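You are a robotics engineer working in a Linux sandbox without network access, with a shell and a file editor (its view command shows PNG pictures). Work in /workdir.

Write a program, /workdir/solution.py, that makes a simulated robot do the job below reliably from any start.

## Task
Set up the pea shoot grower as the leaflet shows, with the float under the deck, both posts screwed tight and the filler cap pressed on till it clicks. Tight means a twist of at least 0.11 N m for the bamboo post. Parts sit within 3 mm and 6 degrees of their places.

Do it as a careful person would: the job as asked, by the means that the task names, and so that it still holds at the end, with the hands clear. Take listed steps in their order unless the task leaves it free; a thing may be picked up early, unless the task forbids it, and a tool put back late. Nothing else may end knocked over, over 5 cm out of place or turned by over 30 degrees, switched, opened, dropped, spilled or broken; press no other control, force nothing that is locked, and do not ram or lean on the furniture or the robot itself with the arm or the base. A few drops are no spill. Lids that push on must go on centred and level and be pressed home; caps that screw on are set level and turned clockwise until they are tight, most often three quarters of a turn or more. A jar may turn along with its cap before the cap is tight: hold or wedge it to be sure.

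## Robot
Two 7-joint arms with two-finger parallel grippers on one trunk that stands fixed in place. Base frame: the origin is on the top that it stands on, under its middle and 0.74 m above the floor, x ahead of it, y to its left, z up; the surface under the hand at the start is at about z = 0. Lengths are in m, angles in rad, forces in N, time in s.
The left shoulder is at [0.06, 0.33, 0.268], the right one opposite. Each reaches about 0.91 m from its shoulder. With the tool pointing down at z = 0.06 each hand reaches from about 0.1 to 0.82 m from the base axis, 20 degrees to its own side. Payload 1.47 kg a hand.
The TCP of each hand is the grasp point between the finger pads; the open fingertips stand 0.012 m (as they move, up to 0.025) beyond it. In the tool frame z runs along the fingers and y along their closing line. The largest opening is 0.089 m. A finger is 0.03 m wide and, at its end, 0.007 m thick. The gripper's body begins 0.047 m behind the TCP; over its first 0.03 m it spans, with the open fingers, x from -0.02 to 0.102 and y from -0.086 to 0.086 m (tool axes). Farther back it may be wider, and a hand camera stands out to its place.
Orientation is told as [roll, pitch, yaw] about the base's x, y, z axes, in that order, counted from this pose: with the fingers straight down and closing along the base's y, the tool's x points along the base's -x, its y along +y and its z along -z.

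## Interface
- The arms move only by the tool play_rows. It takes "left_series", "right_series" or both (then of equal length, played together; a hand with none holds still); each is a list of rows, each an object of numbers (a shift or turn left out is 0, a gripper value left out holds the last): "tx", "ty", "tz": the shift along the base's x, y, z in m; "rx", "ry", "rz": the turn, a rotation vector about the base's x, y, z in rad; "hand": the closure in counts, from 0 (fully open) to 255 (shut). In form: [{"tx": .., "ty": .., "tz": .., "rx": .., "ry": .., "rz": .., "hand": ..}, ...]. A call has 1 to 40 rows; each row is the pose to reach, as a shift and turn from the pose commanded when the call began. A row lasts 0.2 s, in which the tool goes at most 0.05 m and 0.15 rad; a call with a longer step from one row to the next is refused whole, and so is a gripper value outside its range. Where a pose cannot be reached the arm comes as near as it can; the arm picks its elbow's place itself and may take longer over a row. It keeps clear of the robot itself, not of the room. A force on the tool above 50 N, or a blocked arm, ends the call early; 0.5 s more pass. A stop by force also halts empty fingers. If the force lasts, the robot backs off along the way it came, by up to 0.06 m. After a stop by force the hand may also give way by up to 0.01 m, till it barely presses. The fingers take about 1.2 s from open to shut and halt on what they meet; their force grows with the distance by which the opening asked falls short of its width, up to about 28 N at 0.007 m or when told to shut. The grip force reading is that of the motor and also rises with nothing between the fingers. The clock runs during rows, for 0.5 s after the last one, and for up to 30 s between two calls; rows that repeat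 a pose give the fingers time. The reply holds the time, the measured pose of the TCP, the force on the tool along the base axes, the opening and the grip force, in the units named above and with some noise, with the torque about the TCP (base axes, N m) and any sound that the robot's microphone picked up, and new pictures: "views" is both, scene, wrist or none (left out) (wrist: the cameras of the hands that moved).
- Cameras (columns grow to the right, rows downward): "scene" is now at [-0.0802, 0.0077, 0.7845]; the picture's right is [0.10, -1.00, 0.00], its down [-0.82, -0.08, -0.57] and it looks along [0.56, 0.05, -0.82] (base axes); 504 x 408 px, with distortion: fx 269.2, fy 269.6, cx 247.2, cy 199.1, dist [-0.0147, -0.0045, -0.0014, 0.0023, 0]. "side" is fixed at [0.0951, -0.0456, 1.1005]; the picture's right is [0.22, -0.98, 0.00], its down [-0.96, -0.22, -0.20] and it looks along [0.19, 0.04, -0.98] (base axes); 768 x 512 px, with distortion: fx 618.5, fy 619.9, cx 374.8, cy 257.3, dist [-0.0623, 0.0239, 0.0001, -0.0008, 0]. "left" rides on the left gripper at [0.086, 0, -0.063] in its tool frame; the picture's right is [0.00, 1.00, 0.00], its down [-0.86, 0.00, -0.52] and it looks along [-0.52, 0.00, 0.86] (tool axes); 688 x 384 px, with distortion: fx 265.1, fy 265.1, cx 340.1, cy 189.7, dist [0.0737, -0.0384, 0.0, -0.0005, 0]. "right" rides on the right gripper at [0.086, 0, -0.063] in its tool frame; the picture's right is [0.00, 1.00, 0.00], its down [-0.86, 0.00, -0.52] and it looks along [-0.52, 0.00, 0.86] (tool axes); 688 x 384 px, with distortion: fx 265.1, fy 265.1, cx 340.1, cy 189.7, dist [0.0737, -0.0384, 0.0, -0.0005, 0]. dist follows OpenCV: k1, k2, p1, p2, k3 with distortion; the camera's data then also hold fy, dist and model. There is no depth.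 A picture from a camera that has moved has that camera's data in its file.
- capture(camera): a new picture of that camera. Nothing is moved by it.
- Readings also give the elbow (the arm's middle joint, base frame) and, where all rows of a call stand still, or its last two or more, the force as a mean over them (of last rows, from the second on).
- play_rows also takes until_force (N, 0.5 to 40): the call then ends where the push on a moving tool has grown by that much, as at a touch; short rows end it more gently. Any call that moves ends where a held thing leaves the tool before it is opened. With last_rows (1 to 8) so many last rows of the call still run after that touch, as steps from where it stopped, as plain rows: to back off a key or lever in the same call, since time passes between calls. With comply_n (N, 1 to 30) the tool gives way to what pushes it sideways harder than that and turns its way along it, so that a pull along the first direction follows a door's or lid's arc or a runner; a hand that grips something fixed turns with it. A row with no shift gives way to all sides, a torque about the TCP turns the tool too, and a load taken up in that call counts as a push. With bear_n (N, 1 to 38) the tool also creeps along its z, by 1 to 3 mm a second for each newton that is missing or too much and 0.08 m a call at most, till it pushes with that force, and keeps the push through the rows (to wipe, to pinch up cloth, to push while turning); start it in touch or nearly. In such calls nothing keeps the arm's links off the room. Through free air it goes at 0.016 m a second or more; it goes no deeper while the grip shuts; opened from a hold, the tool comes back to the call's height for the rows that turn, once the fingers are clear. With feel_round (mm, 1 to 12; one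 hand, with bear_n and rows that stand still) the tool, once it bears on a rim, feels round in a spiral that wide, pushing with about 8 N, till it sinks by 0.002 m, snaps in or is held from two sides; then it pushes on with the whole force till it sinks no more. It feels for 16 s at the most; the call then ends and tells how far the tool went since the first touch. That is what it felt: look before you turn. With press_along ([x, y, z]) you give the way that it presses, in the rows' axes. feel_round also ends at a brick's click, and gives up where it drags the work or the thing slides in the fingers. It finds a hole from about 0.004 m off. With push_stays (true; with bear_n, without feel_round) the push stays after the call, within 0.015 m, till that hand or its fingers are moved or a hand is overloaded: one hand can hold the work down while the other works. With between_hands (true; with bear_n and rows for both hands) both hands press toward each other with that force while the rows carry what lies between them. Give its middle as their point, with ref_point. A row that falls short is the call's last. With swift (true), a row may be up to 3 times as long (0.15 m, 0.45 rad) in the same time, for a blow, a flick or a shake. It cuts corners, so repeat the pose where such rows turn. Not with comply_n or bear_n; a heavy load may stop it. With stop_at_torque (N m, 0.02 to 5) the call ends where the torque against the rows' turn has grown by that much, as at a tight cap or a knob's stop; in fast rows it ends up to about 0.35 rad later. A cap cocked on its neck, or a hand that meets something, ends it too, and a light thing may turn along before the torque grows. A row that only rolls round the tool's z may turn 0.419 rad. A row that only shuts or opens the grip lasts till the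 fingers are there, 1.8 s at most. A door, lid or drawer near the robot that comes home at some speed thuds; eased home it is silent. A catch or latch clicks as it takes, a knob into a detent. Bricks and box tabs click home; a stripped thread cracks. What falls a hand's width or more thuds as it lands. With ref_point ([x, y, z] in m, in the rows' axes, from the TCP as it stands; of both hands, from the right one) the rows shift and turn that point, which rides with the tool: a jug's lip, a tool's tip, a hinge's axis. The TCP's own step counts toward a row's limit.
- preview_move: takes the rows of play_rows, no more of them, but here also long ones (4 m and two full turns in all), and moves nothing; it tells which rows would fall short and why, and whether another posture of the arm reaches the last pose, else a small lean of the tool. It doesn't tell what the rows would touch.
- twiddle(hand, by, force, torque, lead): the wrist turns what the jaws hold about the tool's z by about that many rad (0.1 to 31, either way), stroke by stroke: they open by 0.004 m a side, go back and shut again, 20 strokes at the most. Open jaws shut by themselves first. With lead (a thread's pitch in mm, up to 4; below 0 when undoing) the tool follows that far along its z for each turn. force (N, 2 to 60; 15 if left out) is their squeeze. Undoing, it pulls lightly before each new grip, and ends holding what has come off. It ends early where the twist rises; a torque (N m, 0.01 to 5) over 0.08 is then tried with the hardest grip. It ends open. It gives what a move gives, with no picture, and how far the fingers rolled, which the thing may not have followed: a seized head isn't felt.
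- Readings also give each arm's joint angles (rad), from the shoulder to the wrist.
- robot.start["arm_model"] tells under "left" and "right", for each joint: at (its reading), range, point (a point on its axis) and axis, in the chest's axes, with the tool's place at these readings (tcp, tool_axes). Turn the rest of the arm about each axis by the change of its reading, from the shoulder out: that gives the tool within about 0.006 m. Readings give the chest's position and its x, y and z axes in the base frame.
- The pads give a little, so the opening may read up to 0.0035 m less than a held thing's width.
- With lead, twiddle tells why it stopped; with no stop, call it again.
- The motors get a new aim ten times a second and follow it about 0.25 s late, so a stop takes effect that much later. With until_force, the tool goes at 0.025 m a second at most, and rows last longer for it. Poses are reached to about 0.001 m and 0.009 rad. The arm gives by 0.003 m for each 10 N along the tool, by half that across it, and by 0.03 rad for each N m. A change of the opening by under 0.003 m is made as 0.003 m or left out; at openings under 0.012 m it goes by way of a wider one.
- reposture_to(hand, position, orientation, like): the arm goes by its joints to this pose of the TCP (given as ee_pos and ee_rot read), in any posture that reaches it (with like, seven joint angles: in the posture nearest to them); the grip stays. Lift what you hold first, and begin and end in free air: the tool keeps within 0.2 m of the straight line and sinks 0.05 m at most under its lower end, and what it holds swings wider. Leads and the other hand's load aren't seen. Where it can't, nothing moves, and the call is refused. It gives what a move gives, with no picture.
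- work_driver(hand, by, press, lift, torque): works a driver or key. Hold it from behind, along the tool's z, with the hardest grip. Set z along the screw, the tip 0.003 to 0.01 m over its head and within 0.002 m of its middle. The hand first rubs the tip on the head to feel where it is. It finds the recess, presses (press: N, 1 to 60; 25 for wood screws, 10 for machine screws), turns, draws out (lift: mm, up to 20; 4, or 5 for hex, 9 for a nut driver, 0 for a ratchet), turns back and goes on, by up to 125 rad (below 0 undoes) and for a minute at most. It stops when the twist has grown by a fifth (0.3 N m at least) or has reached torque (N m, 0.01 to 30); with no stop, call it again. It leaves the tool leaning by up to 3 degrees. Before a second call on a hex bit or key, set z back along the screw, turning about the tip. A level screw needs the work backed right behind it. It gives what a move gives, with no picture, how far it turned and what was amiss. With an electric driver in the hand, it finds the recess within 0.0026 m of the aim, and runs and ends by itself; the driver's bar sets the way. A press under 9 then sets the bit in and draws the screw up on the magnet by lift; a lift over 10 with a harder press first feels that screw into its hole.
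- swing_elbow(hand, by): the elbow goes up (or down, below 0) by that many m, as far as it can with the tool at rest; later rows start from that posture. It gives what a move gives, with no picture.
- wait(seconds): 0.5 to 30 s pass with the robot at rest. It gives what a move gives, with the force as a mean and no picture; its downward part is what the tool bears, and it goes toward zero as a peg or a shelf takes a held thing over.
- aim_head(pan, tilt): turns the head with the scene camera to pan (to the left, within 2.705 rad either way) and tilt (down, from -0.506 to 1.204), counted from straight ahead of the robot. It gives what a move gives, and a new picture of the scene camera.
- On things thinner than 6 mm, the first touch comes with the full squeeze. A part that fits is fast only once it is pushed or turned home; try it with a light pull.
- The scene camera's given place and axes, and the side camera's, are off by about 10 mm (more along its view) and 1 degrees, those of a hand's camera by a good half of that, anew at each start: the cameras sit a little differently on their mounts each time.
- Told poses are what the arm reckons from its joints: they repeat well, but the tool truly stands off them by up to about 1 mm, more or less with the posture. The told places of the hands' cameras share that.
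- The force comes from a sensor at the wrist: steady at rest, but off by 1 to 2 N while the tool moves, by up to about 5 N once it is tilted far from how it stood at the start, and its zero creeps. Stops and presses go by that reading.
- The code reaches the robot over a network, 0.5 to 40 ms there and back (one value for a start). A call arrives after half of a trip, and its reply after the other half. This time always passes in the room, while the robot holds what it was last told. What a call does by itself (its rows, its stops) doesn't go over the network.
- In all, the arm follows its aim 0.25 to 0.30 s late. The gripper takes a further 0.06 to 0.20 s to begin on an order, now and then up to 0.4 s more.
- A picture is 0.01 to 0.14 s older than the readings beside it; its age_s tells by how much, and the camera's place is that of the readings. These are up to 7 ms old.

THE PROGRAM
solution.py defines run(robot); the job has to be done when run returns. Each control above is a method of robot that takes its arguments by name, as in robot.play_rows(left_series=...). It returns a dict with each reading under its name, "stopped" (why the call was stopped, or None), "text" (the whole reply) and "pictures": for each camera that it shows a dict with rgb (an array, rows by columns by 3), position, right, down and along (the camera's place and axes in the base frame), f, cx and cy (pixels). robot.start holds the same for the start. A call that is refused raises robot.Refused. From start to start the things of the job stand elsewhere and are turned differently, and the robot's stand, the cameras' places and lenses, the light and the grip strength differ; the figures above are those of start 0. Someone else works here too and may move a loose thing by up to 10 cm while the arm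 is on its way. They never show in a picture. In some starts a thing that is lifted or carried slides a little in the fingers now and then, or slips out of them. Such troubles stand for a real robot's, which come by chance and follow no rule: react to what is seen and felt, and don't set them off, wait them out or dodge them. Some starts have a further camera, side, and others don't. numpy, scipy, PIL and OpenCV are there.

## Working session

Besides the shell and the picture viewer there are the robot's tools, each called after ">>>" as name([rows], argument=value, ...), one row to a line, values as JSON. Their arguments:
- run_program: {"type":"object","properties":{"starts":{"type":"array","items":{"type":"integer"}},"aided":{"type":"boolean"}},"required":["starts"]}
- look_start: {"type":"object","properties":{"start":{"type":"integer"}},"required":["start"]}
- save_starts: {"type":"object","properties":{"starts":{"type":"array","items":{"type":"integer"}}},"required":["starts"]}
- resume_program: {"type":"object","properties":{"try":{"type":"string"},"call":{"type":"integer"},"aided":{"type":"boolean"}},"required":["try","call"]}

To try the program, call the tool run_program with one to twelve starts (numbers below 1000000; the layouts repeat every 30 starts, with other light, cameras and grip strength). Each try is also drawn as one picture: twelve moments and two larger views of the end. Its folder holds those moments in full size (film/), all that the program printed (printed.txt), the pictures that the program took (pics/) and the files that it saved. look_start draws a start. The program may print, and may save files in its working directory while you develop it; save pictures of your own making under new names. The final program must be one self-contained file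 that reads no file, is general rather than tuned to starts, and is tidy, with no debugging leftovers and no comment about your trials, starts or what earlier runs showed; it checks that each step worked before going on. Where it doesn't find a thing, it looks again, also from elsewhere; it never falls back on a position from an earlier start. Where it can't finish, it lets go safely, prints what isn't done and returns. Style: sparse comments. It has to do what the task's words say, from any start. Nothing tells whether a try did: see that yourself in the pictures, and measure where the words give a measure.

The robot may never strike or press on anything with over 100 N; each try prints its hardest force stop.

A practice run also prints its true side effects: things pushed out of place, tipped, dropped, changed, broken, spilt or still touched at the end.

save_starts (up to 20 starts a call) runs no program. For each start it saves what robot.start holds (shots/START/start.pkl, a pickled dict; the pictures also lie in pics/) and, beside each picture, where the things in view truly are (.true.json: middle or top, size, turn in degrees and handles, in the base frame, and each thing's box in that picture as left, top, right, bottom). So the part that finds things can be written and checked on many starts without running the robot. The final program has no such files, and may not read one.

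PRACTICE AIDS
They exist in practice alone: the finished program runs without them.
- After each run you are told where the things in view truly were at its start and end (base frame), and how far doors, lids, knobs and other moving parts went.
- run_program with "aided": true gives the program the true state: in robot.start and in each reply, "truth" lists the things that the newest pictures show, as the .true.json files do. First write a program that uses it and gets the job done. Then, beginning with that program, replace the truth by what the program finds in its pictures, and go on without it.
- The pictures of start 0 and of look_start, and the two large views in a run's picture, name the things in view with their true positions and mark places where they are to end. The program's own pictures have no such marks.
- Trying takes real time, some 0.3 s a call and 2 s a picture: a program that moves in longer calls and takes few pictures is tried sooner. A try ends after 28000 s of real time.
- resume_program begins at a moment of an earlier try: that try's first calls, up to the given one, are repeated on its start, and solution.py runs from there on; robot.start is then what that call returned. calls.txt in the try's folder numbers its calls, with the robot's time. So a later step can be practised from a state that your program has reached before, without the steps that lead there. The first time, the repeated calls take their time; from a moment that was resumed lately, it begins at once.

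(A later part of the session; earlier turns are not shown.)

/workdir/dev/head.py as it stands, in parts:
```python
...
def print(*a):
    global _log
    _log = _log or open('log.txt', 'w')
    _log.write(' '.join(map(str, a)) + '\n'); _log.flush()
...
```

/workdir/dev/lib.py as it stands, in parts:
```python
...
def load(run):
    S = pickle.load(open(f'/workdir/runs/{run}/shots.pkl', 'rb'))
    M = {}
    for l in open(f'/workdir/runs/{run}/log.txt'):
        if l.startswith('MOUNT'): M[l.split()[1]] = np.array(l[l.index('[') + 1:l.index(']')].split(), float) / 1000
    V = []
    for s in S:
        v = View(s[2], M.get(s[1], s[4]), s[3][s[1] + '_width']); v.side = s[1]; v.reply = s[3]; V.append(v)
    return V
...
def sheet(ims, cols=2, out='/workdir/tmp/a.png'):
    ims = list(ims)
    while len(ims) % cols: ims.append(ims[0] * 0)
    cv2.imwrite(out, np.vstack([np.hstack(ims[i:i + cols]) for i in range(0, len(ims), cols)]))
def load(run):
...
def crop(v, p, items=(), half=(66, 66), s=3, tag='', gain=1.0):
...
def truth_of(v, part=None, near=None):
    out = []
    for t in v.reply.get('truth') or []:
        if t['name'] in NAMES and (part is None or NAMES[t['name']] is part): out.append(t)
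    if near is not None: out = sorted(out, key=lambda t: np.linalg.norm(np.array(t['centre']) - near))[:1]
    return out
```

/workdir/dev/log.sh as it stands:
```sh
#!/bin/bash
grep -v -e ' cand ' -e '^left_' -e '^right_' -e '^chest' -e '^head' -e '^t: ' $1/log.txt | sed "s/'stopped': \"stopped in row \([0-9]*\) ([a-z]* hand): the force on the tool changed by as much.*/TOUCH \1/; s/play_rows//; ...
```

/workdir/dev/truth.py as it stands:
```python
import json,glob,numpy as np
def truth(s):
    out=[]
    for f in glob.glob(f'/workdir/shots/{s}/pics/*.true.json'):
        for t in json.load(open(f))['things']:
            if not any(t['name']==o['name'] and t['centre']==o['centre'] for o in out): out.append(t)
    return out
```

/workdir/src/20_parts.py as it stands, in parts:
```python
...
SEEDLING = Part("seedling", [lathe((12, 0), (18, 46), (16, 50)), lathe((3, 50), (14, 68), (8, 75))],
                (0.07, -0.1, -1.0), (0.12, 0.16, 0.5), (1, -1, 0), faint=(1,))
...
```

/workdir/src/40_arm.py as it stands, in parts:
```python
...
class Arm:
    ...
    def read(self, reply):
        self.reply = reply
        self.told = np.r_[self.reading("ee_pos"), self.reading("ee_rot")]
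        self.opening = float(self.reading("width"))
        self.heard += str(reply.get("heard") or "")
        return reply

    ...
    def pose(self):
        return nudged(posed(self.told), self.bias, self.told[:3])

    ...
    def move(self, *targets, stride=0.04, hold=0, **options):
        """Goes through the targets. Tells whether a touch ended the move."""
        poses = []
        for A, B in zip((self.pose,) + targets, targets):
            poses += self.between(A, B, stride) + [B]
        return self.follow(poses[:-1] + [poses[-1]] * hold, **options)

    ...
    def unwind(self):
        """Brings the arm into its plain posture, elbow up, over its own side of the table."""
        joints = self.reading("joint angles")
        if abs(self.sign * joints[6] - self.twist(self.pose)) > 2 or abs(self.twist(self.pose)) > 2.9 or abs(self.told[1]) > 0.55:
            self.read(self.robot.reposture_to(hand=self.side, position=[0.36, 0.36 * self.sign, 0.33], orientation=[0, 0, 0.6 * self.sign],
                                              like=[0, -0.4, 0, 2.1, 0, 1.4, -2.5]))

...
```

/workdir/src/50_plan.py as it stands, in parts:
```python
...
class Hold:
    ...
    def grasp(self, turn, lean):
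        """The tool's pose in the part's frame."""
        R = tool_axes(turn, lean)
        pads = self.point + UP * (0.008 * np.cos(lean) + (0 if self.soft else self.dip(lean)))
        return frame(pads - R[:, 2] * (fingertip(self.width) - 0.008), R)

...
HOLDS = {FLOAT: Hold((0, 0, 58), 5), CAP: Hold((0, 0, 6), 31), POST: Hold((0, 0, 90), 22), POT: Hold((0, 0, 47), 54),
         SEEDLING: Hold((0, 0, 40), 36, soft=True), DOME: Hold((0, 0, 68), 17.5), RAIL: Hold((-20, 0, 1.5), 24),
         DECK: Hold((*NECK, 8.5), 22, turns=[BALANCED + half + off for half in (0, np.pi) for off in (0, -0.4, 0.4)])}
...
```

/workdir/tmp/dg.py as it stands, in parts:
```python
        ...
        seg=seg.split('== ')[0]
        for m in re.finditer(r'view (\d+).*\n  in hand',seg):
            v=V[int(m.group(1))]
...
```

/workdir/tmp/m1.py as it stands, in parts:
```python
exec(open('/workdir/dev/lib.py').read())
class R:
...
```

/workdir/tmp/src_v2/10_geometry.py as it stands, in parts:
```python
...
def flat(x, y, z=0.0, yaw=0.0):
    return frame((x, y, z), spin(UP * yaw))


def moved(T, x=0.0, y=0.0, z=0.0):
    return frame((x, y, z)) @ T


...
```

```bash
cd /workdir && grep -n -i -B1 -A8 "soft" tmp/src_v2/40_arm.py tmp/src_v2/60_job.py | cut -c1-200 | head -70; grep -n "SEEDLING" tmp/src_v2/50_plan.py; for r in runs/015_* runs/016_*; do echo -n "$r: "; awk '/^== seedling/{f=1} /^== dome/{f=0} f' $r/log.txt | grep -E "series': [1-4]\}|left the" | grep -oE " w 0.03[0-9]* [0-9.]+|left the" | tr '\n' ' '; echo; done; for r in runs/024_*; do echo -n "$r: "; awk '/^== seedling/{f=1} /^== dome/{f=0} f' $r/log.txt | grep -E "^==|^#.*(series': [1-4]\}|left the)" | grep -oE "^==| w 0.0[0-3][0-9]* [0-9.]+|'stopped': " | grep -vE " 0.03[6-9][0-9]* 0.[01]$" | tr '\n' ' ' | sed "s/'stopped':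 /LEFT/g; s/ w 0.0//g"; echo; done
```

```text
51:         SEEDLING: Hold((0, 0, 40), 36, 33), DOME: Hold((0, 0, 66.5), 17.5), RAIL: Hold((-20, 0, 1.5), 24),
runs/015_start0:  w 0.0344 3.4  w 0.0344 3.5  w 0.0347 4.5  w 0.0347 4.9  w 0.0347 4.1  w 0.0347 3.5 
runs/015_start31:  w 0.0347 4.1  w 0.0347 3.7  w 0.0344 2.5  w 0.0344 2.6  w 0.0347 4.0  w 0.0347 3.4 
runs/015_start32:  w 0.0343 3.1  w 0.0343 3.5  w 0.0348 3.5  w 0.0348 3.3  w 0.0348 3.4  w 0.0332 0.1 left the left the left the left the  w 0.0332 0.0  w 0.0332 0.1  w 0.0343 4.1  w 0.0328 0.1 left the left the left the left the  w 0.0328 0.0 
runs/016_start33:  w 0.0347 2.1  w 0.0347 2.4  w 0.0347 2.9  w 0.0347 3.2  w 0.0347 2.3  w 0.0347 2.4 
runs/016_start34:  w 0.0344 3.9  w 0.0344 3.3  w 0.0344 2.8  w 0.0344 3.0  w 0.0344 2.4  w 0.0344 2.5 
runs/016_start35: 
runs/016_start36: 
runs/016_start37:  w 0.0347 2.2  w 0.0347 2.5  w 0.0353 3.2  w 0.0353 3.5  w 0.0353 2.8  w 0.0353 3.2 
runs/016_start38:  w 0.0348 6.4  w 0.0332 0.0 left the left the left the  w 0.0332 0.0  w 0.0348 3.7  w 0.0348 3.7  w 0.0351 3.2  w 0.0351 3.4 
runs/016_start49:  w 0.0348 3.6  w 0.0348 2.8  w 0.0348 2.9  w 0.0348 3.3  w 0.0348 3.0  w 0.0348 2.8 
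runs/016_start57: 
runs/024_start39: == 383 0.2 356 1.6 356 1.4 == 353 2.5 353 2.4 == 356 1.3 347 1.6 LEFT 353 0.6 34 0.1 LEFT 34 0.0 353 0.9 347 0.8 LEFT 347 0.1 337 0.1 333 0.7 333 0.9 333 0.0 
runs/024_start40: == 352 0.6 324 19.8 34 0.0 LEFT 34 0.1 343 0.0 336 0.4 336 1.3 331 2.2 331 1.6 == 352 0.6 348 0.8 LEFT 348 0.0 34 1.2 34 1.6 34 1.0 == 352 1.4 352 1.4 
runs/024_start41: == 352 1.2 LEFT 355 1.0 336 17.9 344 0.8 LEFT 333 0.0 333 0.1 347 0.1 336 0.1 328 0.5 328 0.3 328 0.8 352 0.5 LEFT 
runs/024_start42: == 353 1.0 389 0.9 LEFT 348 0.1 343 0.6 341 2.1 341 1.4 == 389 0.2 343 0.1 LEFT 343 0.1 348 0.4 389 1.0 LEFT 348 0.0 379 0.2 389 1.1 LEFT 348 0.1 341 0.0 336 0.7 331 1.8 331 1.5 == 389 0.2 353 0.5 329 19.9 341 0.0 LEFT 341 0.0 348 0.1 341 0.4 341 1.1 312 20.1 391 0.2 348 0.1 341 0.2 336 1.7 336 0.8 
runs/024_start43: == 36 0.6 LEFT 347 0.0 344 0.2 34 1.3 34 2.1 34 2.4 == 353 1.7 353 1.5 == 344 0.1 LEFT 344 0.0 347 0.3 347 0.9 344 2.3 344 1.9 
runs/024_start44: == 356 1.1 341 18.3 341 0.0 LEFT 341 0.1 348 0.0 343 0.7 341 1.5 341 1.7 == 351 1.4 351 1.1 == 
runs/024_start45: == 351 0.4 LEFT 348 0.0 339 0.1 336 0.5 336 1.8 331 1.3 == LEFT 345 0.1 339 1.2 339 1.6 339 1.5 == 351 1.3 348 1.5 348 1.7 
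runs/024_start46: == 353 1.9 353 1.9 == 343 0.1 LEFT 343 0.0 347 0.1 343 0.9 343 0.9 LEFT 347 0.1 339 0.1 333 0.4 329 1.2 329 0.9 == 353 1.1 392 1.1 LEFT 347 0.0 339 0.1 336 1.4 336 0.9 
runs/024_start65: == 352 1.1 348 1.7 348 1.4 == 352 1.3 352 2.1 352 2.0 == 352 0.8 352 1.7 34 0.1 
runs/024_start66: == 389 0.2 LEFT 348 0.0 345 0.6 345 1.8 LEFT 348 0.5 345 1.1 345 2.3 345 1.5 == 383 0.2 351 1.0 348 3.7 348 4.0 == 351 2.3 351 2.0 
runs/024_start68: == 352 1.6 352 0.5 == 352 2.3 352 2.6 == 339 0.1 LEFT 339 0.0 347 0.1 344 0.4 339 1.8 339 1.7 
runs/024_start87: == 351 0.7 349 1.1 349 0.9 344 3.0 344 3.4 == 351 0.5 349 1.3 344 2.9 344 2.2 == 351 0.5 349 8.3 LEFT 351 0.2 349 1.0 377 0.2 349 2.1 349 1.1 
```

```bash
cd /workdir && ls runs | tr '\n' ' '; for r in runs/017* runs/018* runs/019* runs/020* runs/021* runs/022* runs/023*; do echo "--- $r"; cut -c1-160 $r/printed.txt | head -30; done 2>/dev/null | head -150
```

```text
003_start0 004_start0 005_start0 005_start19 005_start24 006_start0 006_start24 006_start7 007_start0 008_start0 009_start0 010_start1 010_start19 010_start27 011_start0 012_start0 013_start0 014_start0 015_start0 015_start31 015_start32 016_start33 016_start34 016_start35 016_start36 016_start37 016_start38 016_start49 016_start57 017_start38 018_start38 019_start38 020_start38 021_start38 022_start38 023_start33 024_start39 024_start40 024_start41 024_start42 024_start43 024_start44 024_start45 024_start46 024_start65 024_start66 024_start68 024_start87 --- runs/017_start38
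0.0424 0.0 [0.193, -0.1325, 0.0662]
--- runs/018_start38
0.0332 0.1 [0.1934, -0.1332, 0.3046]
--- runs/019_start38
40 467.7 0.0405 0.1 [-0.1, -0.5, 0.4]
37 468.9 0.0365 0.0 [-0.2, -0.5, 0.4]
34 470.2 0.0348 2.3 [-0.1, -0.6, 0.8]
471.2 0.0348 2.4 [0.0, -0.6, 0.7]
472.2 0.0348 1.9 [-0.1, -0.6, 0.7]
473.2 0.0348 2.1 [0.0, -0.6, 0.7]
474.3 0.0348 2.6 [-0.1, -0.5, 0.8]
--- runs/020_start38
39 467.7 0.0397 0.1 [-0.1, -0.5, 0.4]
36 468.9 0.0356 0.0 [-0.2, -0.5, 0.4]
33 470.2 0.0343 3.8 [-0.2, -0.4, 0.9]
471.2 0.0343 3.9 [0.0, -0.5, 0.9]
472.2 0.0343 3.4 [-0.1, -0.4, 0.9]
473.2 0.0343 3.6 [0.0, -0.5, 0.9]
--- runs/021_start38
468.6 0.0348 5.8 [-0.1, -0.5, 0.9]
469.6 0.0321 20.7 [-0.1, -0.4, 0.4] 
470.6 0.0332 0.0 [-0.2, -0.5, 0.4] 
471.6 0.0332 0.1 [-0.1, -0.6, 0.4] 
472.6 0.0332 0.2 [-0.1, -0.6, 0.5] 
--- runs/022_start38
468.5:0.0343/2.3 None:None/None None:None/None None:None/None None:None/None None:None/None None:None/None None:None/None None:None/None None:None/None None:Non
--- runs/023_start33
start 111.5 [0.2832, -0.0202, 0.1354] [0.009, 0.157, 2.067] [-0.1, 0.3, -0.7] [-0.05, 0.05, 0.0] 
 at 113.5 [0.2832, -0.0206, 0.1156] [0.007, 0.156, 2.067] [-0.1, 0.4, -0.8] [-0.07, 0.03, 0.0] 
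c1 116.5 [0.2834, -0.0206, 0.1013] [0.002, 0.157, 2.067] [0.2, 0.4, 0.9] [-0.08, 0.11, 0.0] stopped in row 12 (left hand): the force on the tool changed by as m
 at 118.5 [0.2837, -0.0189, 0.1158] [0.003, 0.157, 2.067] [0.0, 0.5, -0.9] [-0.09, 0.04, 0.0] 
c1 y+1 121.1 [0.2834, -0.0192, 0.103] [-0.017, 0.157, 2.067] [0.0, -0.1, 1.0] [-0.02, -0.07, -0.04] stopped in row 11 (left hand): the force on the tool changed
 at 123.2 [0.2832, -0.02, 0.115] [-0.014, 0.157, 2.066] [-0.2, 0.4, -0.8] [-0.08, 0.01, 0.0] 
c2 y+1 126.0 [0.2836, -0.0202, 0.1026] [-0.017, 0.159, 2.068] [-0.3, 0.7, 0.6] [-0.09, -0.06, 0.02] stopped in row 12 (left hand): the force on the tool changed
```

```bash
cd /workdir && for s in 42 46 66; do echo "=== $s"; awk '/^== seedling/{f=1} /^== dome/{f=0} f' runs/024_start$s/log.txt | grep -E "series': 2\}|left the tool;.*'|close look|^==" | sed -E "s/ j \[[^]]*\]//; s/M \[[^]]*\]//; s/play_rows \{'right_series': /n/; s/\{'stopped': .*/LEFT/; s/-> \[[-0-9.]*, [-0-9.]*, / z /; s/\] \[[^]]*\]//; s/\| yaw.*share/share/" | cut -c1-110 | head -32; done; grep -m1 "left the tool;.*'" runs/024_start42/log.txt
```

```text
=== 42
== seedling
  close look [251.7 -197.7 2.9 share 1.00 colour 0.37 moved 2.0
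#137 t468 n2}  z 0.0651 F [-0.29, -0.03, 0.44]  w 0.0384 0.0 
#138 t469 n2}  z 0.0652 F [-0.34, 0.01, 0.52]  w 0.0353 1.0 
#139 t470 n2}  z 0.0651 F [-0.31, -0.04, 0.5]  w 0.0379 0.1 
#140 t471 n2}  z 0.0653 F [-0.33, -0.1, 0.69]  w 0.0389 0.9 LEFT
#141 t473 n2}  z 0.0652 F [-0.32, -0.05, 0.46]  w 0.0463 0.0 
  close look [250.8 -198.7 3.6 share 0.85 colour 0.38 moved 1.2
#151 t493 n2}  z 0.0659 F [-0.37, -0.08, 0.17]  w 0.0389 0.1 
#152 t494 n2}  z 0.0659 F [-0.41, -0.09, 0.11]  w 0.0348 0.1 
#153 t495 n2}  z 0.0658 F [-0.41, -0.08, 0.11]  w 0.0377 0.0 
#154 t496 n2}  z 0.0659 F [-0.44, -0.07, 0.23]  w 0.0343 0.6 
#155 t497 n2}  z 0.0658 F [-0.44, -0.06, 0.16]  w 0.0372 0.0 
#156 t498 n2}  z 0.0658 F [-0.46, -0.08, 0.27]  w 0.0341 2.1 
#161 t513 n2}  z 0.1095 F [-0.46, -0.16, 0.38]  w 0.0437 0.0 
== seedling
  close look [241.2 -282.8 3.5 share 1.00 colour 0.35 moved 1.2
#167 t524 n2}  z 0.0668 F [-0.16, -0.18, 0.26]  w 0.0389 0.2 
#168 t525 n2}  z 0.067 F [-0.19, -0.24, 0.53]  w 0.0343 0.1 LEFT
  close look [240.7 -282.5 3.7 share 0.87 colour 0.32 moved 1.2
#178 t545 n2}  z 0.0668 F [-0.26, -0.32, 0.37]  w 0.0389 0.0 
#179 t547 n2}  z 0.0668 F [-0.24, -0.26, 0.41]  w 0.0348 0.4 
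#180 t548 n2}  z 0.0667 F [-0.26, -0.28, 0.38]  w 0.0379 0.1 
#181 t549 n2}  z 0.0669 F [-0.29, -0.33, 0.65]  w 0.0389 1.0 LEFT
#182 t551 n2}  z 0.0668 F [-0.31, -0.31, 0.4]  w 0.0468 0.0 
  close look [240.3 -283.3 3.7 share 0.87 colour 0.47 moved 0.8
#192 t569 n2}  z 0.0674 F [-0.37, -0.12, 0.09]  w 0.0389 0.1 
#193 t570 n2}  z 0.0674 F [-0.38, -0.09, 0.09]  w 0.0348 0.0 
#194 t571 n2}  z 0.0673 F [-0.37, -0.07, 0.07]  w 0.0379 0.2 
#195 t573 n2}  z 0.0675 F [-0.41, -0.08, 0.31]  w 0.0389 1.1 LEFT
#196 t574 n2}  z 0.0674 F [-0.38, -0.1, 0.06]  w 0.0468 0.1 
  close look [240.3 -283.8 3.8 share 0.78 colour 0.55 moved 0.6
=== 46
== seedling
  close look [236.2 -205.9 3.6 share 1.00 colour 0.43 moved 1.0
#138 t481 n2}  z 0.0652 F [-0.43, -0.11, -0.25]  w 0.0388 0.1 
#139 t483 n2}  z 0.0653 F [-0.48, -0.11, -0.02]  w 0.0353 1.9 
#143 t496 n2}  z 0.1092 F [-0.57, -0.03, -0.52]  w 0.0437 0.1 
== seedling
  close look [236.3 -291.0 3.7 share 1.00 colour 0.48 moved 0.5
#149 t508 n2}  z 0.0663 F [-0.27, -0.02, -0.23]  w 0.0388 0.1 
#150 t510 n2}  z 0.0664 F [-0.33, 0.0, 0.04]  w 0.0343 0.1 LEFT
  close look [235.8 -290.9 3.9 share 0.89 colour 0.36 moved 1.0
#160 t531 n2}  z 0.0672 F [-0.45, 0.27, -0.18]  w 0.0388 0.0 
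#161 t532 n2}  z 0.0672 F [-0.48, 0.28, -0.16]  w 0.0347 0.1 
#162 t533 n2}  z 0.0671 F [-0.49, 0.3, -0.16]  w 0.0381 0.0 
#163 t535 n2}  z 0.0672 F [-0.56, 0.3, -0.03]  w 0.0343 0.9 
#164 t536 n2}  z 0.0671 F [-0.52, 0.28, -0.09]  w 0.0371 0.0 
#165 t537 n2}  z 0.0673 F [-0.55, 0.3, 0.13]  w 0.0343 0.9 LEFT
#166 t539 n2}  z 0.0673 F [-0.48, 0.28, -0.15]  w 0.0423 0.1 
  close look [235.5 -289.8 3.8 share 0.74 colour 0.36 moved 0.6
#177 t564 n2}  z 0.0673 F [-0.58, 0.13, -0.26]  w 0.0388 0.1 
#178 t565 n2}  z 0.0673 F [-0.6, 0.12, -0.26]  w 0.0347 0.1 
#179 t566 n2}  z 0.0672 F [-0.61, 0.13, -0.24]  w 0.0381 0.1 
#180 t567 n2}  z 0.0672 F [-0.61, 0.11, -0.25]  w 0.0339 0.1 
#181 t568 n2}  z 0.0671 F [-0.58, 0.11, -0.26]  w 0.0367 0.0 
#182 t569 n2}  z 0.0671 F [-0.58, 0.13, -0.21]  w 0.0333 0.4 
#183 t570 n2}  z 0.0671 F [-0.62, 0.13, -0.25]  w 0.0371 0.0 
#184 t572 n2}  z 0.0671 F [-0.61, 0.16, -0.13]  w 0.0329 1.2 
#188 t587 n2}  z 0.1081 F [-0.46, 0.09, -0.3]  w 0.0437 0.1 
== seedling
  close look [236.1 -376.3 3.5 share 0.97 colour 0.36 moved 0.4
#194 t599 n2}  z 0.0663 F [-0.56, 0.05, -0.43]  w 0.0385 0.1 
#195 t600 n2}  z 0.0663 F [-0.55, 0.11, -0.28]  w 0.0353 1.1 
#196 t601 n2}  z 0.0663 F [-0.53, 0.09, -0.38]  w 0.0381 0.0 
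=== 66
== seedling
  close look [246.2 -192.1 4.4 share 1.00 colour 0.18 moved 0.3
#149 t499 n2}  z 0.0662 F [0.19, 0.18, 0.4]  w 0.0389 0.2 
#150 t501 n2}  z 0.0664 F [0.19, 0.16, 0.66]  w 0.0409 1.3 LEFT
#151 t502 n2}  z 0.0663 F [0.17, 0.17, 0.42]  w 0.0493 0.1 
  close look [245.9 -190.8 4.3 share 0.86 colour 0.23 moved 0.7
#161 t524 n2}  z 0.0669 F [0.27, 0.09, 0.5]  w 0.0389 0.1 
#162 t525 n2}  z 0.0669 F [0.23, 0.07, 0.51]  w 0.0348 0.0 
#163 t526 n2}  z 0.0669 F [0.28, 0.08, 0.51]  w 0.038 0.0 
#164 t527 n2}  z 0.0669 F [0.27, 0.13, 0.68]  w 0.0345 0.6 
#165 t528 n2}  z 0.0669 F [0.25, 0.1, 0.58]  w 0.0371 0.1 
#166 t530 n2}  z 0.067 F [0.23, 0.09, 0.73]  w 0.0345 1.8 LEFT
#167 t531 n2}  z 0.067 F [0.25, 0.08, 0.53]  w 0.042 0.0 
  close look [246.2 -191.9 4.2 share 0.86 colour 0.28 moved 1.5
#177 t550 n2}  z 0.067 F [0.1, -0.14, 0.68]  w 0.0383 0.1 
#178 t552 n2}  z 0.067 F [0.09, -0.14, 0.76]  w 0.0348 0.5 
#179 t553 n2}  z 0.0669 F [0.12, -0.13, 0.72]  w 0.0377 0.1 
#180 t554 n2}  z 0.067 F [0.07, -0.14, 0.84]  w 0.0345 1.1 
#181 t554 n2}  z 0.0669 F [0.07, -0.14, 0.73]  w 0.0371 0.1 
#182 t556 n2}  z 0.0669 F [0.05, -0.16, 0.93]  w 0.0345 2.3 
#186 t570 n2}  z 0.1111 F [-0.01, -0.2, 0.47]  w 0.0441 0.0 
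== seedling
  close look [250.2 -276.8 4.0 share 1.00 colour 0.20 moved 0.2
#199 t597 n2}  z 0.0667 F [0.01, 0.15, 0.6]  w 0.0383 0.2 
#200 t599 n2}  z 0.0673 F [-0.18, -0.02, 0.36]  w 0.0351 1.0 
#201 t600 n2}  z 0.0672 F [-0.19, -0.08, 0.39]  w 0.038 0.1 
#202 t601 n2}  z 0.0674 F [-0.27, -0.11, 0.77]  w 0.0348 3.7 
#206 t615 n2}  z 0.1086 F [-0.07, 0.2, 0.41]  w 0.0441 0.1 
== seedling
  close look [254.6 -361.7 3.8 share 0.92 colour 0.23 moved 0.1
#212 t627 n2}  z 0.0661 F [0.11, 0.09, 0.54]  w 0.0389 0.1 
#213 t629 n2}  z 0.0661 F [0.06, 0.05, 0.77]  w 0.0351 2.3 
#140 t471 play_rows {'right_series': 2} -> [0.2565, -0.2002, 0.0653] [-0.002, -0.303, 2.878] F [-0.33, -0.1, 0.69] M [0.0, -0.08, -0.02] w 0.0389 0.9 j [ 2.3  0.9 -1.8  2.8  1.   1.4 -0.1] {'stopped': 'stopped in row 2 (right hand): the held thing left the tool; the commanded pose is now the measured one', 'stopped in row 2 (right hand)': 'the held thing left the tool; the commanded pose is now the measured one'}
```

```bash
cd /workdir && cat > tmp/m2.py <<'E'
exec(open('/workdir/dev/lib.py').read())
import re
ims=[]
for run in ['024_start68','024_start43','024_start40','024_start46']:
    V=load(run); L=open(f'runs/{run}/log.txt').read().split('\n'); on=False; last=None; k=0
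    for l in L:
        if l.startswith('== '): on=l.startswith('== seedling')
        m=re.match(r'  view (\d+)',l)
        if m: last=int(m[1])
        if on and 'close look' in l and k<5:
            p=np.array(l[l.index('[')+1:l.index('|')].split(),float)/1000
            ims.append(crop(V[last],p+[0,0,0.04],half=(45,50),s=3.3,tag=f'{run[-2:]} v{last} '+l.split('share')[1][:5],gain=1.4)); k+=1
            if k<3: print(run,last,[ (t['size'],t['centre'],t['yaw']) for t in truth_of(V[last],SEEDLING,p)])
    while k<5: ims.append(ims[-1]*0); k+=1
sheet(ims,5)
E
python3 tmp/m2.py
```

```text
024_start68 56 [([0.036, 0.036, 0.075], [0.19, -0.137, 0.041], -89.0)]
024_start68 59 [([0.036, 0.036, 0.075], [0.192, -0.222, 0.041], -89.0)]
024_start43 57 [([0.036, 0.036, 0.075], [0.242, -0.203, 0.041], -91.0)]
024_start43 61 [([0.036, 0.036, 0.075], [0.242, -0.203, 0.041], -91.0)]
024_start40 56 [([0.036, 0.036, 0.075], [0.251, -0.21, 0.041], -90.0)]
024_start40 60 [([0.036, 0.036, 0.075], [0.25, -0.21, 0.041], -90.0)]
024_start46 56 [([0.036, 0.036, 0.075], [0.236, -0.206, 0.041], -90.0)]
024_start46 59 [([0.036, 0.036, 0.075], [0.235, -0.291, 0.041], -90.0)]
```

View /workdir/tmp/a.png

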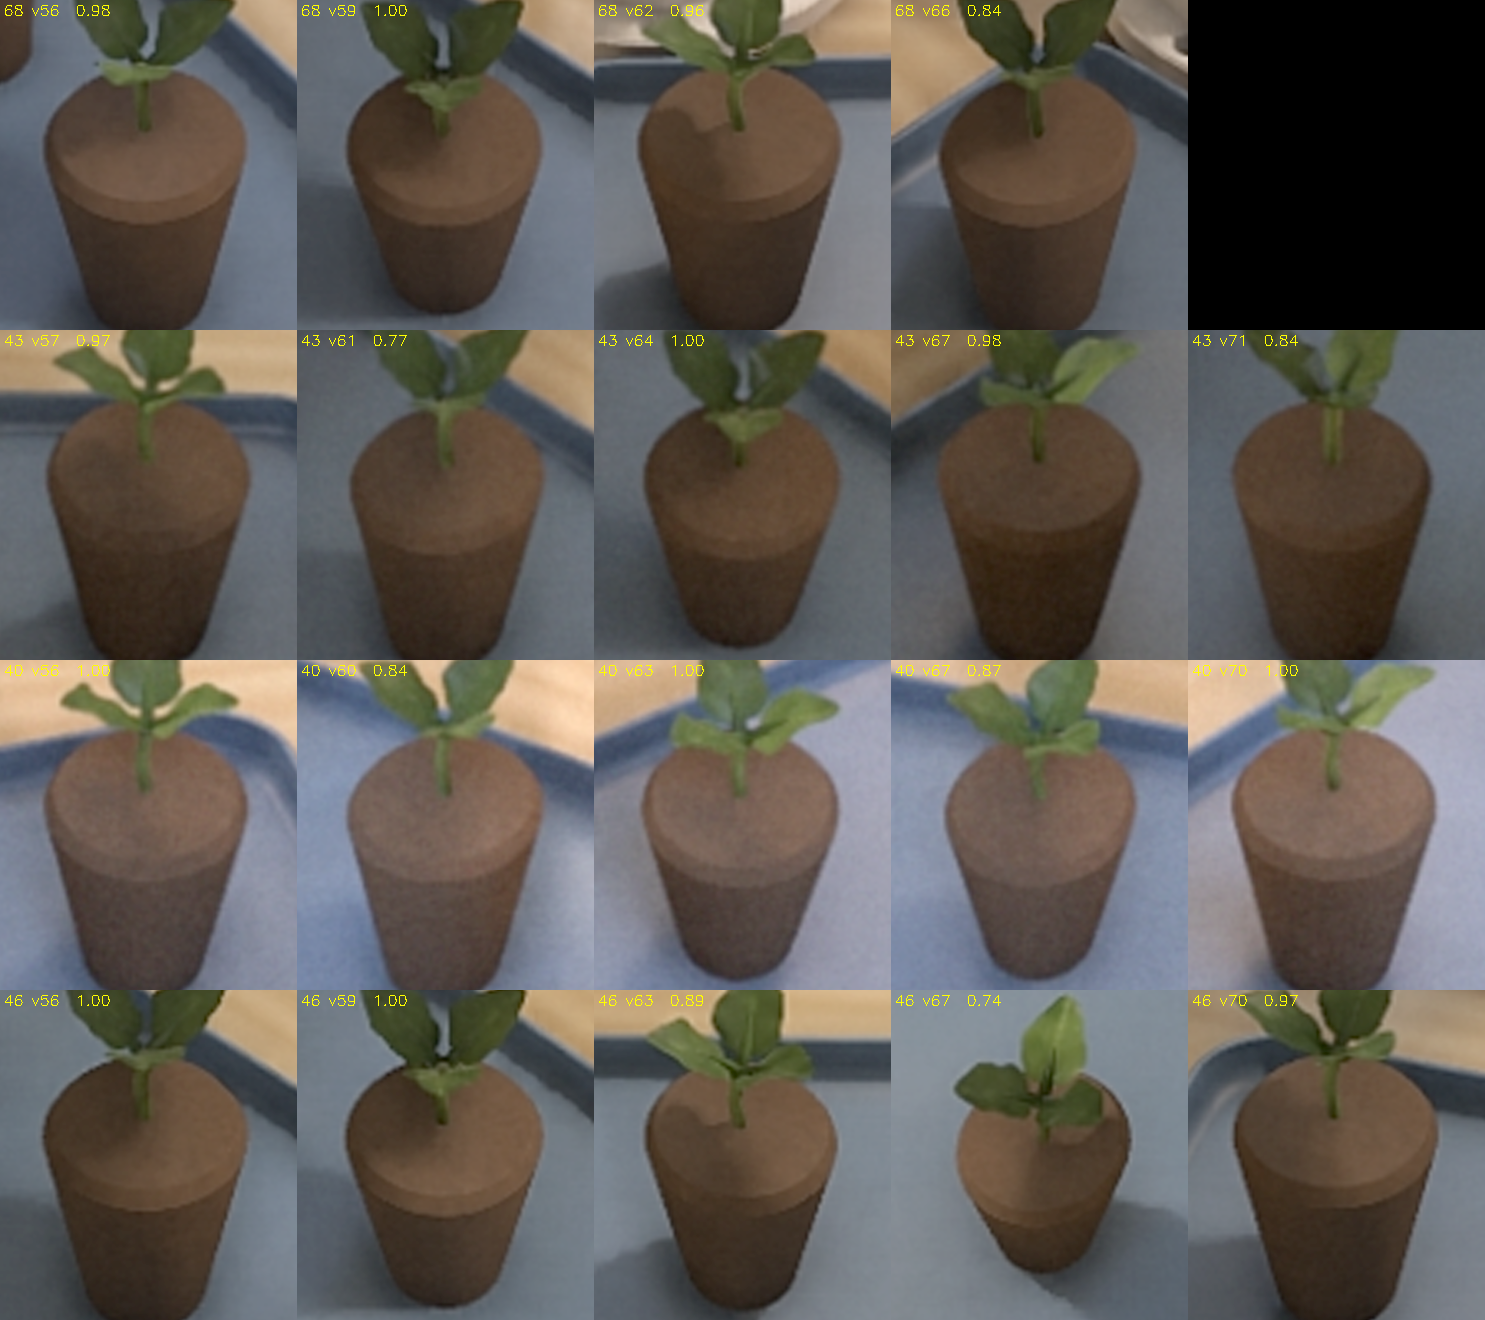

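```bash
cd /workdir && cat dev/build.py; grep -E "^#13[5-9] " runs/024_start43/log.txt | cut -c1-200; sed -n 136,141p runs/024_start43/calls.txt | cut -c1-200
cat > solution.py <<'E'
import numpy as np
def run(robot):
    f=open('exp.txt','w')
    C=lambda mm:int(round((88.8-mm)/88.8*255))
    def rd(r): return '%.1f/%.1f%s'%(r['right_width']*1000,r['right_gripper_force'],' LEFT' if r['stopped'] else '')
    W=35.4; ev=0
    recipes=[('far1',14,2.3,1),('far2',14,2.3,2),('far1d',14,3.3,1),('far1s',14,0.7,1),('near1s',4,0.7,1),('near1d',4,3.0,1),('far1m',14,1.6,1),('near1',3,1.6,1),('near2',3,1.6,2)]
    for name,back,under,n in recipes:
        for k in range(8):
            r=robot.play_rows(right_series=[{'hand':C(W+back)},{}]); t=r['t']
            rs=[robot.play_rows(right_series=[{'hand':C(W-under)}]+[{}]*(n-1))]
            rs+=[robot.wait(seconds=0.5) for _ in range(4)]
            hit=any(x['stopped'] or x['right_gripper_force']>9 for x in rs) or rs[-1]['right_gripper_force']<0.3<rs[0]['right_gripper_force']
            print(name,'ask %.2f'%(88.8-C(W-under)*88.8/255),'dt %.2f'%(rs[0]['t']-t),*map(rd,rs),'EVENT'*hit,file=f,flush=True)
            if hit:
                W-=1.2; ev+=1
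                break
E
```

```text
import sys, glob, re
src = [open(f).read() for f in sorted(glob.glob('/workdir/src/*.py'))]
if len(sys.argv) > 1 and sys.argv[1] == 'final':
    text = ''.join(l for l in ''.join(src).splitlines(True) if not l.rstrip().endswith('#D'))
else:
    text = src[0] + open('/workdir/dev/head.py').read() + ''.join(src[1:])
    if len(sys.argv) > 1: text += '\n\n' + open(sys.argv[1]).read()
    text += '''

_run = run
def run(robot):
    t0 = time.time()
    try:
        _run(Spy(robot))
    except Exception:
        say(traceback.format_exc())
    finally:
        pickle.dump(_shots, open('shots.pkl', 'wb')); say('real %.0f cpu %.0f' % (time.time() - t0, time.process_time()))
'''
open('/workdir/solution.py', 'w').write(text)
compile(text, 'solution.py', 'exec')
#136 t468 play_rows {'right_series': 21, 'views': 'wrist'} -> [0.2461, -0.2026, 0.1273] [0.004, -0.299, 3.141] F [0.64, 0.01, -0.95] M [0.06, 0.06, -0.01] w 0.0508 0.1 j [ 2.4  1.1 -2.   2.7  0.9  1.6
#137 t468 play_rows {'right_series': 1} -> [0.246, -0.2027, 0.1154] [0.004, -0.299, 3.14] F [0.4, -0.1, -0.7] M [0.05, 0.08, -0.01] w 0.0508 0.1 j [ 2.4  1.1 -2.   2.7  0.9  1.6 -0.3] 
#138 t472 play_rows {'right_series': 13, 'until_force': 4} -> [0.2463, -0.2026, 0.0664] [0.004, -0.299, 3.141] F [0.4, -0.1, -0.4] M [0.04, 0.06, 0.0] w 0.0508 0.0 j [ 2.4  1.1 -1.8  2.8  1.   1.5 -0.
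#139 t473 play_rows {'right_series': 2} -> [0.2463, -0.2026, 0.0664] [0.004, -0.299, 3.141] F [0.33, -0.06, -0.42] M [0.04, 0.06, 0.0] w 0.0389 0.0 j [ 2.4  1.1 -1.8  2.8  1.   1.5 -0.4] 
136 467.6 s play_rows
137 468.4 s play_rows
138 471.5 s play_rows
139 472.9 s play_rows
140 474.7 s play_rows
141 476.0 s play_rows
```

>>> resume_program(try="024_start43", call=138)

```text
start 43: the program ran to its end; ended at 918 s after 420 calls; force stops 0; side effects: grow plug is still touched; picture: runs/025_start43/film.png
truly, at the start (base frame, m): grower trough middle [0.381, 0.014, 0.043], turned -18.0 degrees; water float middle [0.258, 0.309, 0.045], turned -91.0 degrees; pot deck middle [0.458, 0.341, 0.031], turned -91.0 degrees; plant pot middle [0.347, -0.205, 0.032], turned -91.0 degrees; seedling middle [0.242, -0.203, 0.041], turned -91.0 degrees; seedling dome middle [0.452, -0.208, 0.043], turned -91.0 degrees; plant pot middle [0.345, -0.29, 0.032], turned -91.0 degrees; seedling middle [0.24, -0.288, 0.041], turned -91.0 degrees; seedling dome middle [0.45, -0.293, 0.043], turned -91.0 degrees; plant pot middle [0.343, -0.375, 0.032], turned -91.0 degrees; seedling middle [0.238, -0.373, 0.041], turned -91.0 degrees; seedling dome middle [0.448, -0.378, 0.043], turned -91.0 degrees; bamboo rail middle [0.354, 0.342, 0.018], turned -91.0 degrees; filler cap middle [0.257, 0.249, 0.012], turned -91.0 degrees; bamboo post middle [0.26, 0.439, 0.07], turned -91.0 degrees; bamboo post middle [0.259, 0.374, 0.07], turned -91.0 degrees
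truly, at the end (base frame, m): grower trough middle [0.382, 0.016, 0.043], turned -19.0 degrees; water float middle [0.404, -0.04, 0.049], turned -65.0 degrees; pot deck middle [0.378, 0.001, 0.075], turned -18.0 degrees; plant pot middle [0.308, 0.039, 0.053], turned 160.0 degrees; seedling middle [0.241, -0.203, 0.041], turned -93.0 degrees; seedling dome middle [0.452, -0.208, 0.043], turned -92.0 degrees; plant pot middle [0.382, 0.015, 0.053], turned -49.0 degrees; seedling middle [0.24, -0.288, 0.041], turned -92.0 degrees; seedling dome middle [0.45, -0.293, 0.043], turned -92.0 degrees; plant pot middle [0.456, -0.01, 0.053], turned -83.0 degrees; seedling middle [0.238, -0.373, 0.041], turned -92.0 degrees; seedling dome middle [0.447, -0.378, 0.043], turned -92.0 degrees; bamboo rail middle [0.353, 0.342, 0.018], turned -91.0 degrees; filler cap middle [0.331, -0.016, 0.084], turned -125.0 degrees; bamboo post middle [0.495, 0.038, 0.138], turned -149.0 degrees; bamboo post middle [0.305, 0.102, 0.138], turned -151.0 degrees
```

```bash
cd /workdir && cat runs/025_start43/exp.txt
```

```text
far1 ask 33.08 dt 1.20 34.7/3.5 34.7/3.4 34.7/3.7 34.7/4.2 34.7/3.6 
far1 ask 33.08 dt 1.20 34.7/3.5 34.7/3.0 34.7/3.4 34.7/2.7 34.7/2.9 
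far1 ask 33.08 dt 1.20 35.3/3.5 35.3/2.8 35.3/3.0 35.3/3.2 35.3/2.7 
far1 ask 33.08 dt 1.20 35.3/2.8 35.3/2.6 35.3/3.4 35.3/3.1 35.3/3.1 
far1 ask 33.08 dt 1.10 35.3/2.8 35.3/2.9 35.3/2.7 35.3/2.7 35.3/2.4 
far1 ask 33.08 dt 1.10 35.3/2.8 35.3/2.7 35.3/2.9 35.3/2.9 35.3/2.7 
far1 ask 33.08 dt 1.10 35.3/2.5 35.3/3.0 35.3/2.2 35.3/3.0 35.3/2.8 
far1 ask 33.08 dt 1.10 35.3/2.2 35.3/2.8 35.3/2.7 35.3/2.9 35.3/2.4 
far2 ask 33.08 dt 1.30 35.3/2.5 35.3/3.3 35.3/2.9 35.3/2.8 35.3/2.9 
far2 ask 33.08 dt 1.30 35.3/2.5 35.3/2.7 35.3/2.4 35.3/2.8 35.3/3.1 
far2 ask 33.08 dt 1.30 35.3/3.2 35.3/3.1 35.3/2.7 35.3/2.9 35.3/2.3 
far2 ask 33.08 dt 1.30 35.3/2.8 35.3/3.2 35.3/2.6 35.3/2.5 35.3/3.2 
far2 ask 33.08 dt 1.30 35.3/2.4 35.3/2.6 35.3/3.0 35.3/2.8 35.3/2.8 
far2 ask 33.08 dt 1.30 35.3/3.0 35.3/2.6 35.3/2.8 35.3/3.2 35.3/2.7 
far2 ask 33.08 dt 1.30 35.3/3.8 35.3/2.8 35.3/2.2 35.3/3.4 35.3/2.7 
far2 ask 33.08 dt 1.30 35.3/2.6 35.3/2.4 35.3/2.8 35.3/3.0 35.3/3.3 
far1d ask 32.04 dt 1.10 34.7/4.4 34.7/4.1 34.7/4.3 34.7/4.4 34.7/4.3 
far1d ask 32.04 dt 1.10 34.7/4.9 34.7/4.6 34.7/4.8 34.7/5.4 34.7/4.9 
far1d ask 32.04 dt 1.10 34.7/5.4 34.7/5.5 34.7/5.2 34.7/5.5 34.7/5.5 
far1d ask 32.04 dt 1.10 34.7/5.7 34.7/5.8 34.7/6.1 34.7/5.7 34.7/4.9 
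far1d ask 32.04 dt 1.10 34.7/5.2 34.7/5.1 34.7/5.3 34.7/4.8 34.7/5.6 
far1d ask 32.04 dt 1.10 34.4/5.2 34.4/5.4 34.4/5.2 34.4/6.1 34.4/5.3 
far1d ask 32.04 dt 1.10 34.4/5.5 34.4/5.5 34.4/4.6 34.4/5.8 34.4/5.6 
far1d ask 32.04 dt 1.10 34.4/5.7 34.4/5.9 34.4/5.3 34.4/6.0 34.4/5.4 
far1s ask 34.82 dt 1.10 35.3/0.9 35.6/1.2 35.6/1.4 35.6/0.9 35.6/0.9 
far1s ask 34.82 dt 1.10 35.6/0.3 35.6/0.6 35.6/0.9 35.6/0.1 35.6/0.8 
far1s ask 34.82 dt 1.10 35.3/1.3 35.3/1.2 35.3/1.6 35.3/1.5 35.3/1.6 
far1s ask 34.82 dt 1.10 35.6/0.3 35.6/1.0 35.6/1.1 35.6/1.1 35.6/0.6 
far1s ask 34.82 dt 1.10 35.6/0.6 35.6/0.7 35.6/0.6 35.6/0.7 35.6/1.1 
far1s ask 34.82 dt 1.10 35.3/1.7 35.3/1.5 35.3/1.2 35.3/1.6 35.3/1.4 
far1s ask 34.82 dt 1.10 35.6/0.3 35.6/0.2 35.6/0.4 35.6/0.6 35.6/0.8 
far1s ask 34.82 dt 1.10 35.6/0.9 35.6/0.8 35.6/0.5 35.6/0.7 35.6/0.5 
near1s ask 34.82 dt 0.90 35.3/0.9 35.3/1.9 35.3/1.5 35.3/1.5 35.3/1.4 
near1s ask 34.82 dt 0.90 35.6/0.6 35.6/1.2 35.6/0.8 35.6/0.3 35.6/0.4 
near1s ask 34.82 dt 0.90 35.6/0.8 35.6/0.4 35.6/0.5 35.6/0.5 35.6/0.8 
near1s ask 34.82 dt 0.90 35.3/1.7 35.3/1.5 35.3/1.5 35.3/1.7 35.3/1.6 
near1s ask 34.82 dt 0.90 35.6/0.6 35.6/0.4 35.6/0.6 35.6/0.8 35.6/0.8 
near1s ask 34.82 dt 0.90 35.6/0.6 35.6/0.8 35.6/0.6 35.6/0.1 35.6/0.0 EVENT
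near1d ask 31.34 dt 0.90 34.4/5.6 34.4/5.7 34.4/6.2 34.4/6.1 34.4/5.6 
near1d ask 31.34 dt 0.90 34.4/6.0 34.4/6.0 34.4/5.9 34.4/5.2 34.4/5.3 
near1d ask 31.34 dt 0.90 34.4/5.6 34.4/5.4 34.4/5.8 34.4/5.4 34.4/5.7 
near1d ask 31.34 dt 0.90 34.4/5.3 34.4/5.6 34.4/5.5 34.4/5.2 34.4/5.4 
near1d ask 31.34 dt 1.10 34.4/6.0 34.4/6.0 34.4/5.6 34.4/5.4 34.4/5.4 
near1d ask 31.34 dt 0.90 34.4/5.7 34.4/5.7 34.4/5.3 34.4/5.3 34.4/5.5 
near1d ask 31.34 dt 0.90 34.4/5.7 34.4/5.8 34.4/5.6 34.4/6.0 34.4/6.0 
near1d ask 31.34 dt 1.10 34.4/5.4 34.4/5.7 34.4/5.4 34.4/5.5 34.4/5.3 
far1m ask 32.73 dt 1.10 34.7/4.0 34.7/4.2 34.7/4.0 34.7/3.7 34.7/3.8 
far1m ask 32.73 dt 1.10 34.7/3.6 34.7/3.2 34.7/3.1 34.7/3.6 34.7/3.3 
far1m ask 32.73 dt 1.70 34.7/4.8 34.7/4.6 34.7/4.6 34.7/4.5 34.7/4.3 
far1m ask 32.73 dt 1.20 34.7/3.6 34.7/3.5 34.7/3.7 34.7/3.6 34.7/3.7 
far1m ask 32.73 dt 1.70 34.7/4.2 34.7/4.1 34.7/4.4 34.7/4.5 34.7/4.0 
far1m ask 32.73 dt 1.20 34.7/3.7 34.7/3.4 34.7/3.4 34.7/3.7 34.7/3.2 
far1m ask 32.73 dt 1.20 34.7/3.0 34.7/3.5 34.7/3.4 34.7/2.9 34.7/3.4 
far1m ask 32.73 dt 1.80 34.7/4.4 34.7/4.1 34.7/4.7 34.7/4.5 34.7/4.2 
near1 ask 32.73 dt 0.90 34.7/3.4 34.7/3.5 34.7/3.2 34.7/3.0 34.7/3.4 
near1 ask 32.73 dt 0.90 34.7/3.0 34.7/2.5 34.7/3.3 34.7/3.2 34.7/3.0 
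near1 ask 32.73 dt 1.60 34.7/4.0 34.7/3.8 34.7/3.5 34.7/4.1 34.7/4.3 
near1 ask 32.73 dt 1.10 34.7/3.1 34.7/3.2 34.7/3.7 34.7/3.5 34.7/3.6 
near1 ask 32.73 dt 0.90 34.4/8.6 34.7/3.1 34.7/2.9 34.7/3.0 34.7/2.8 
near1 ask 32.73 dt 0.90 34.7/2.0 34.7/2.8 34.7/2.9 34.7/3.0 34.7/2.6 
near1 ask 32.73 dt 0.90 34.7/2.7 34.7/2.8 34.7/3.2 34.7/2.3 34.7/3.3 
near1 ask 32.73 dt 0.90 34.7/2.5 34.7/2.7 34.7/3.0 34.7/2.5 34.7/2.0 
near2 ask 32.73 dt 1.10 34.7/2.5 34.7/2.7 34.7/2.7 34.7/3.4 34.7/2.9 
near2 ask 32.73 dt 1.10 34.7/2.5 34.7/2.4 34.7/3.0 34.7/2.3 34.7/1.9 
near2 ask 32.73 dt 1.30 34.7/2.2 34.7/2.7 34.7/2.5 34.7/2.7 34.7/2.9 
near2 ask 32.73 dt 1.10 34.7/2.6 34.7/3.0 34.7/3.0 34.7/2.9 34.7/2.9 
near2 ask 32.73 dt 1.10 34.7/3.0 34.7/2.7 34.7/2.8 34.7/3.1 34.7/2.6 
near2 ask 32.73 dt 1.10 34.7/3.1 34.7/2.8 34.7/3.0 34.7/3.2 34.7/3.0 
near2 ask 32.73 dt 1.10 34.7/2.6 34.7/2.0 34.7/2.6 34.7/2.7 34.7/3.0 
near2 ask 32.73 dt 1.10 34.7/2.4 34.7/2.9 34.7/2.7 34.7/2.9 34.7/2.5 
```

```bash
cd /workdir && cat > tmp/tail_soft.py <<'E'
def run(robot):
    rng=np.random.default_rng(int(abs(robot.start['right_ee_pos'][0])*1e4))
    arm=Arm(robot,'right'); arm.unwind()
    S=sorted([t for t in robot.start['truth'] if t['name']=='seedling'],key=lambda t:-t['centre'][1])
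    out=open('exp.txt','w'); hold=HOLDS[SEEDLING]
    counts=list(rng.permutation([160,162,164,166]))
    def rd(r): return '%.1f/%.1f%s'%(r['right_width']*1000,r['right_gripper_force'],' LEFT' if r['stopped'] else '')
    for t,c in zip(S,counts):
        p=np.r_[t['centre'][:2],0.004]
        tool=flat(*p,np.pi)@hold.grasp(0,0.3)
        arm.move(moved(arm.pose,z=max(0.2-arm.pose[2,3],0)),moved(tool,z=0.13),moved(tool,z=0.012),opening=0.05)
        arm.move(tool,stride=0.004)
        for k in range(20):
            arm.move(moved(tool,y=rng.uniform(-0.0012,0.0012)))
            rs=[robot.play_rows(right_series=[{'hand':int(c)},{}])]
            rs.append(robot.play_rows(right_series=[{'tz':0.01},{'tz':0.02},{'tz':0.02},{'tz':0.02}]))
            if not rs[-1]['stopped']: rs.append(robot.play_rows(right_series=[{'tz':-0.01},{'tz':-0.017},{'tz':-0.02}]))
            hit=any(x['stopped'] or x['right_gripper_force']>9 for x in rs)
            builtins.print(c,k,*map(rd,rs),'EVENT'*hit,file=out,flush=True)
            arm.read(robot.play_rows(right_series=[{'hand':112},{}]))
            if hit: break
E
python3 dev/build.py tmp/tail_soft.py && python3 - <<'E'
import pickle
s=pickle.load(open('/workdir/shots/0/start.pkl','rb')); print([k for k in s if 'tru' in k])
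E
```

```text
[]
```

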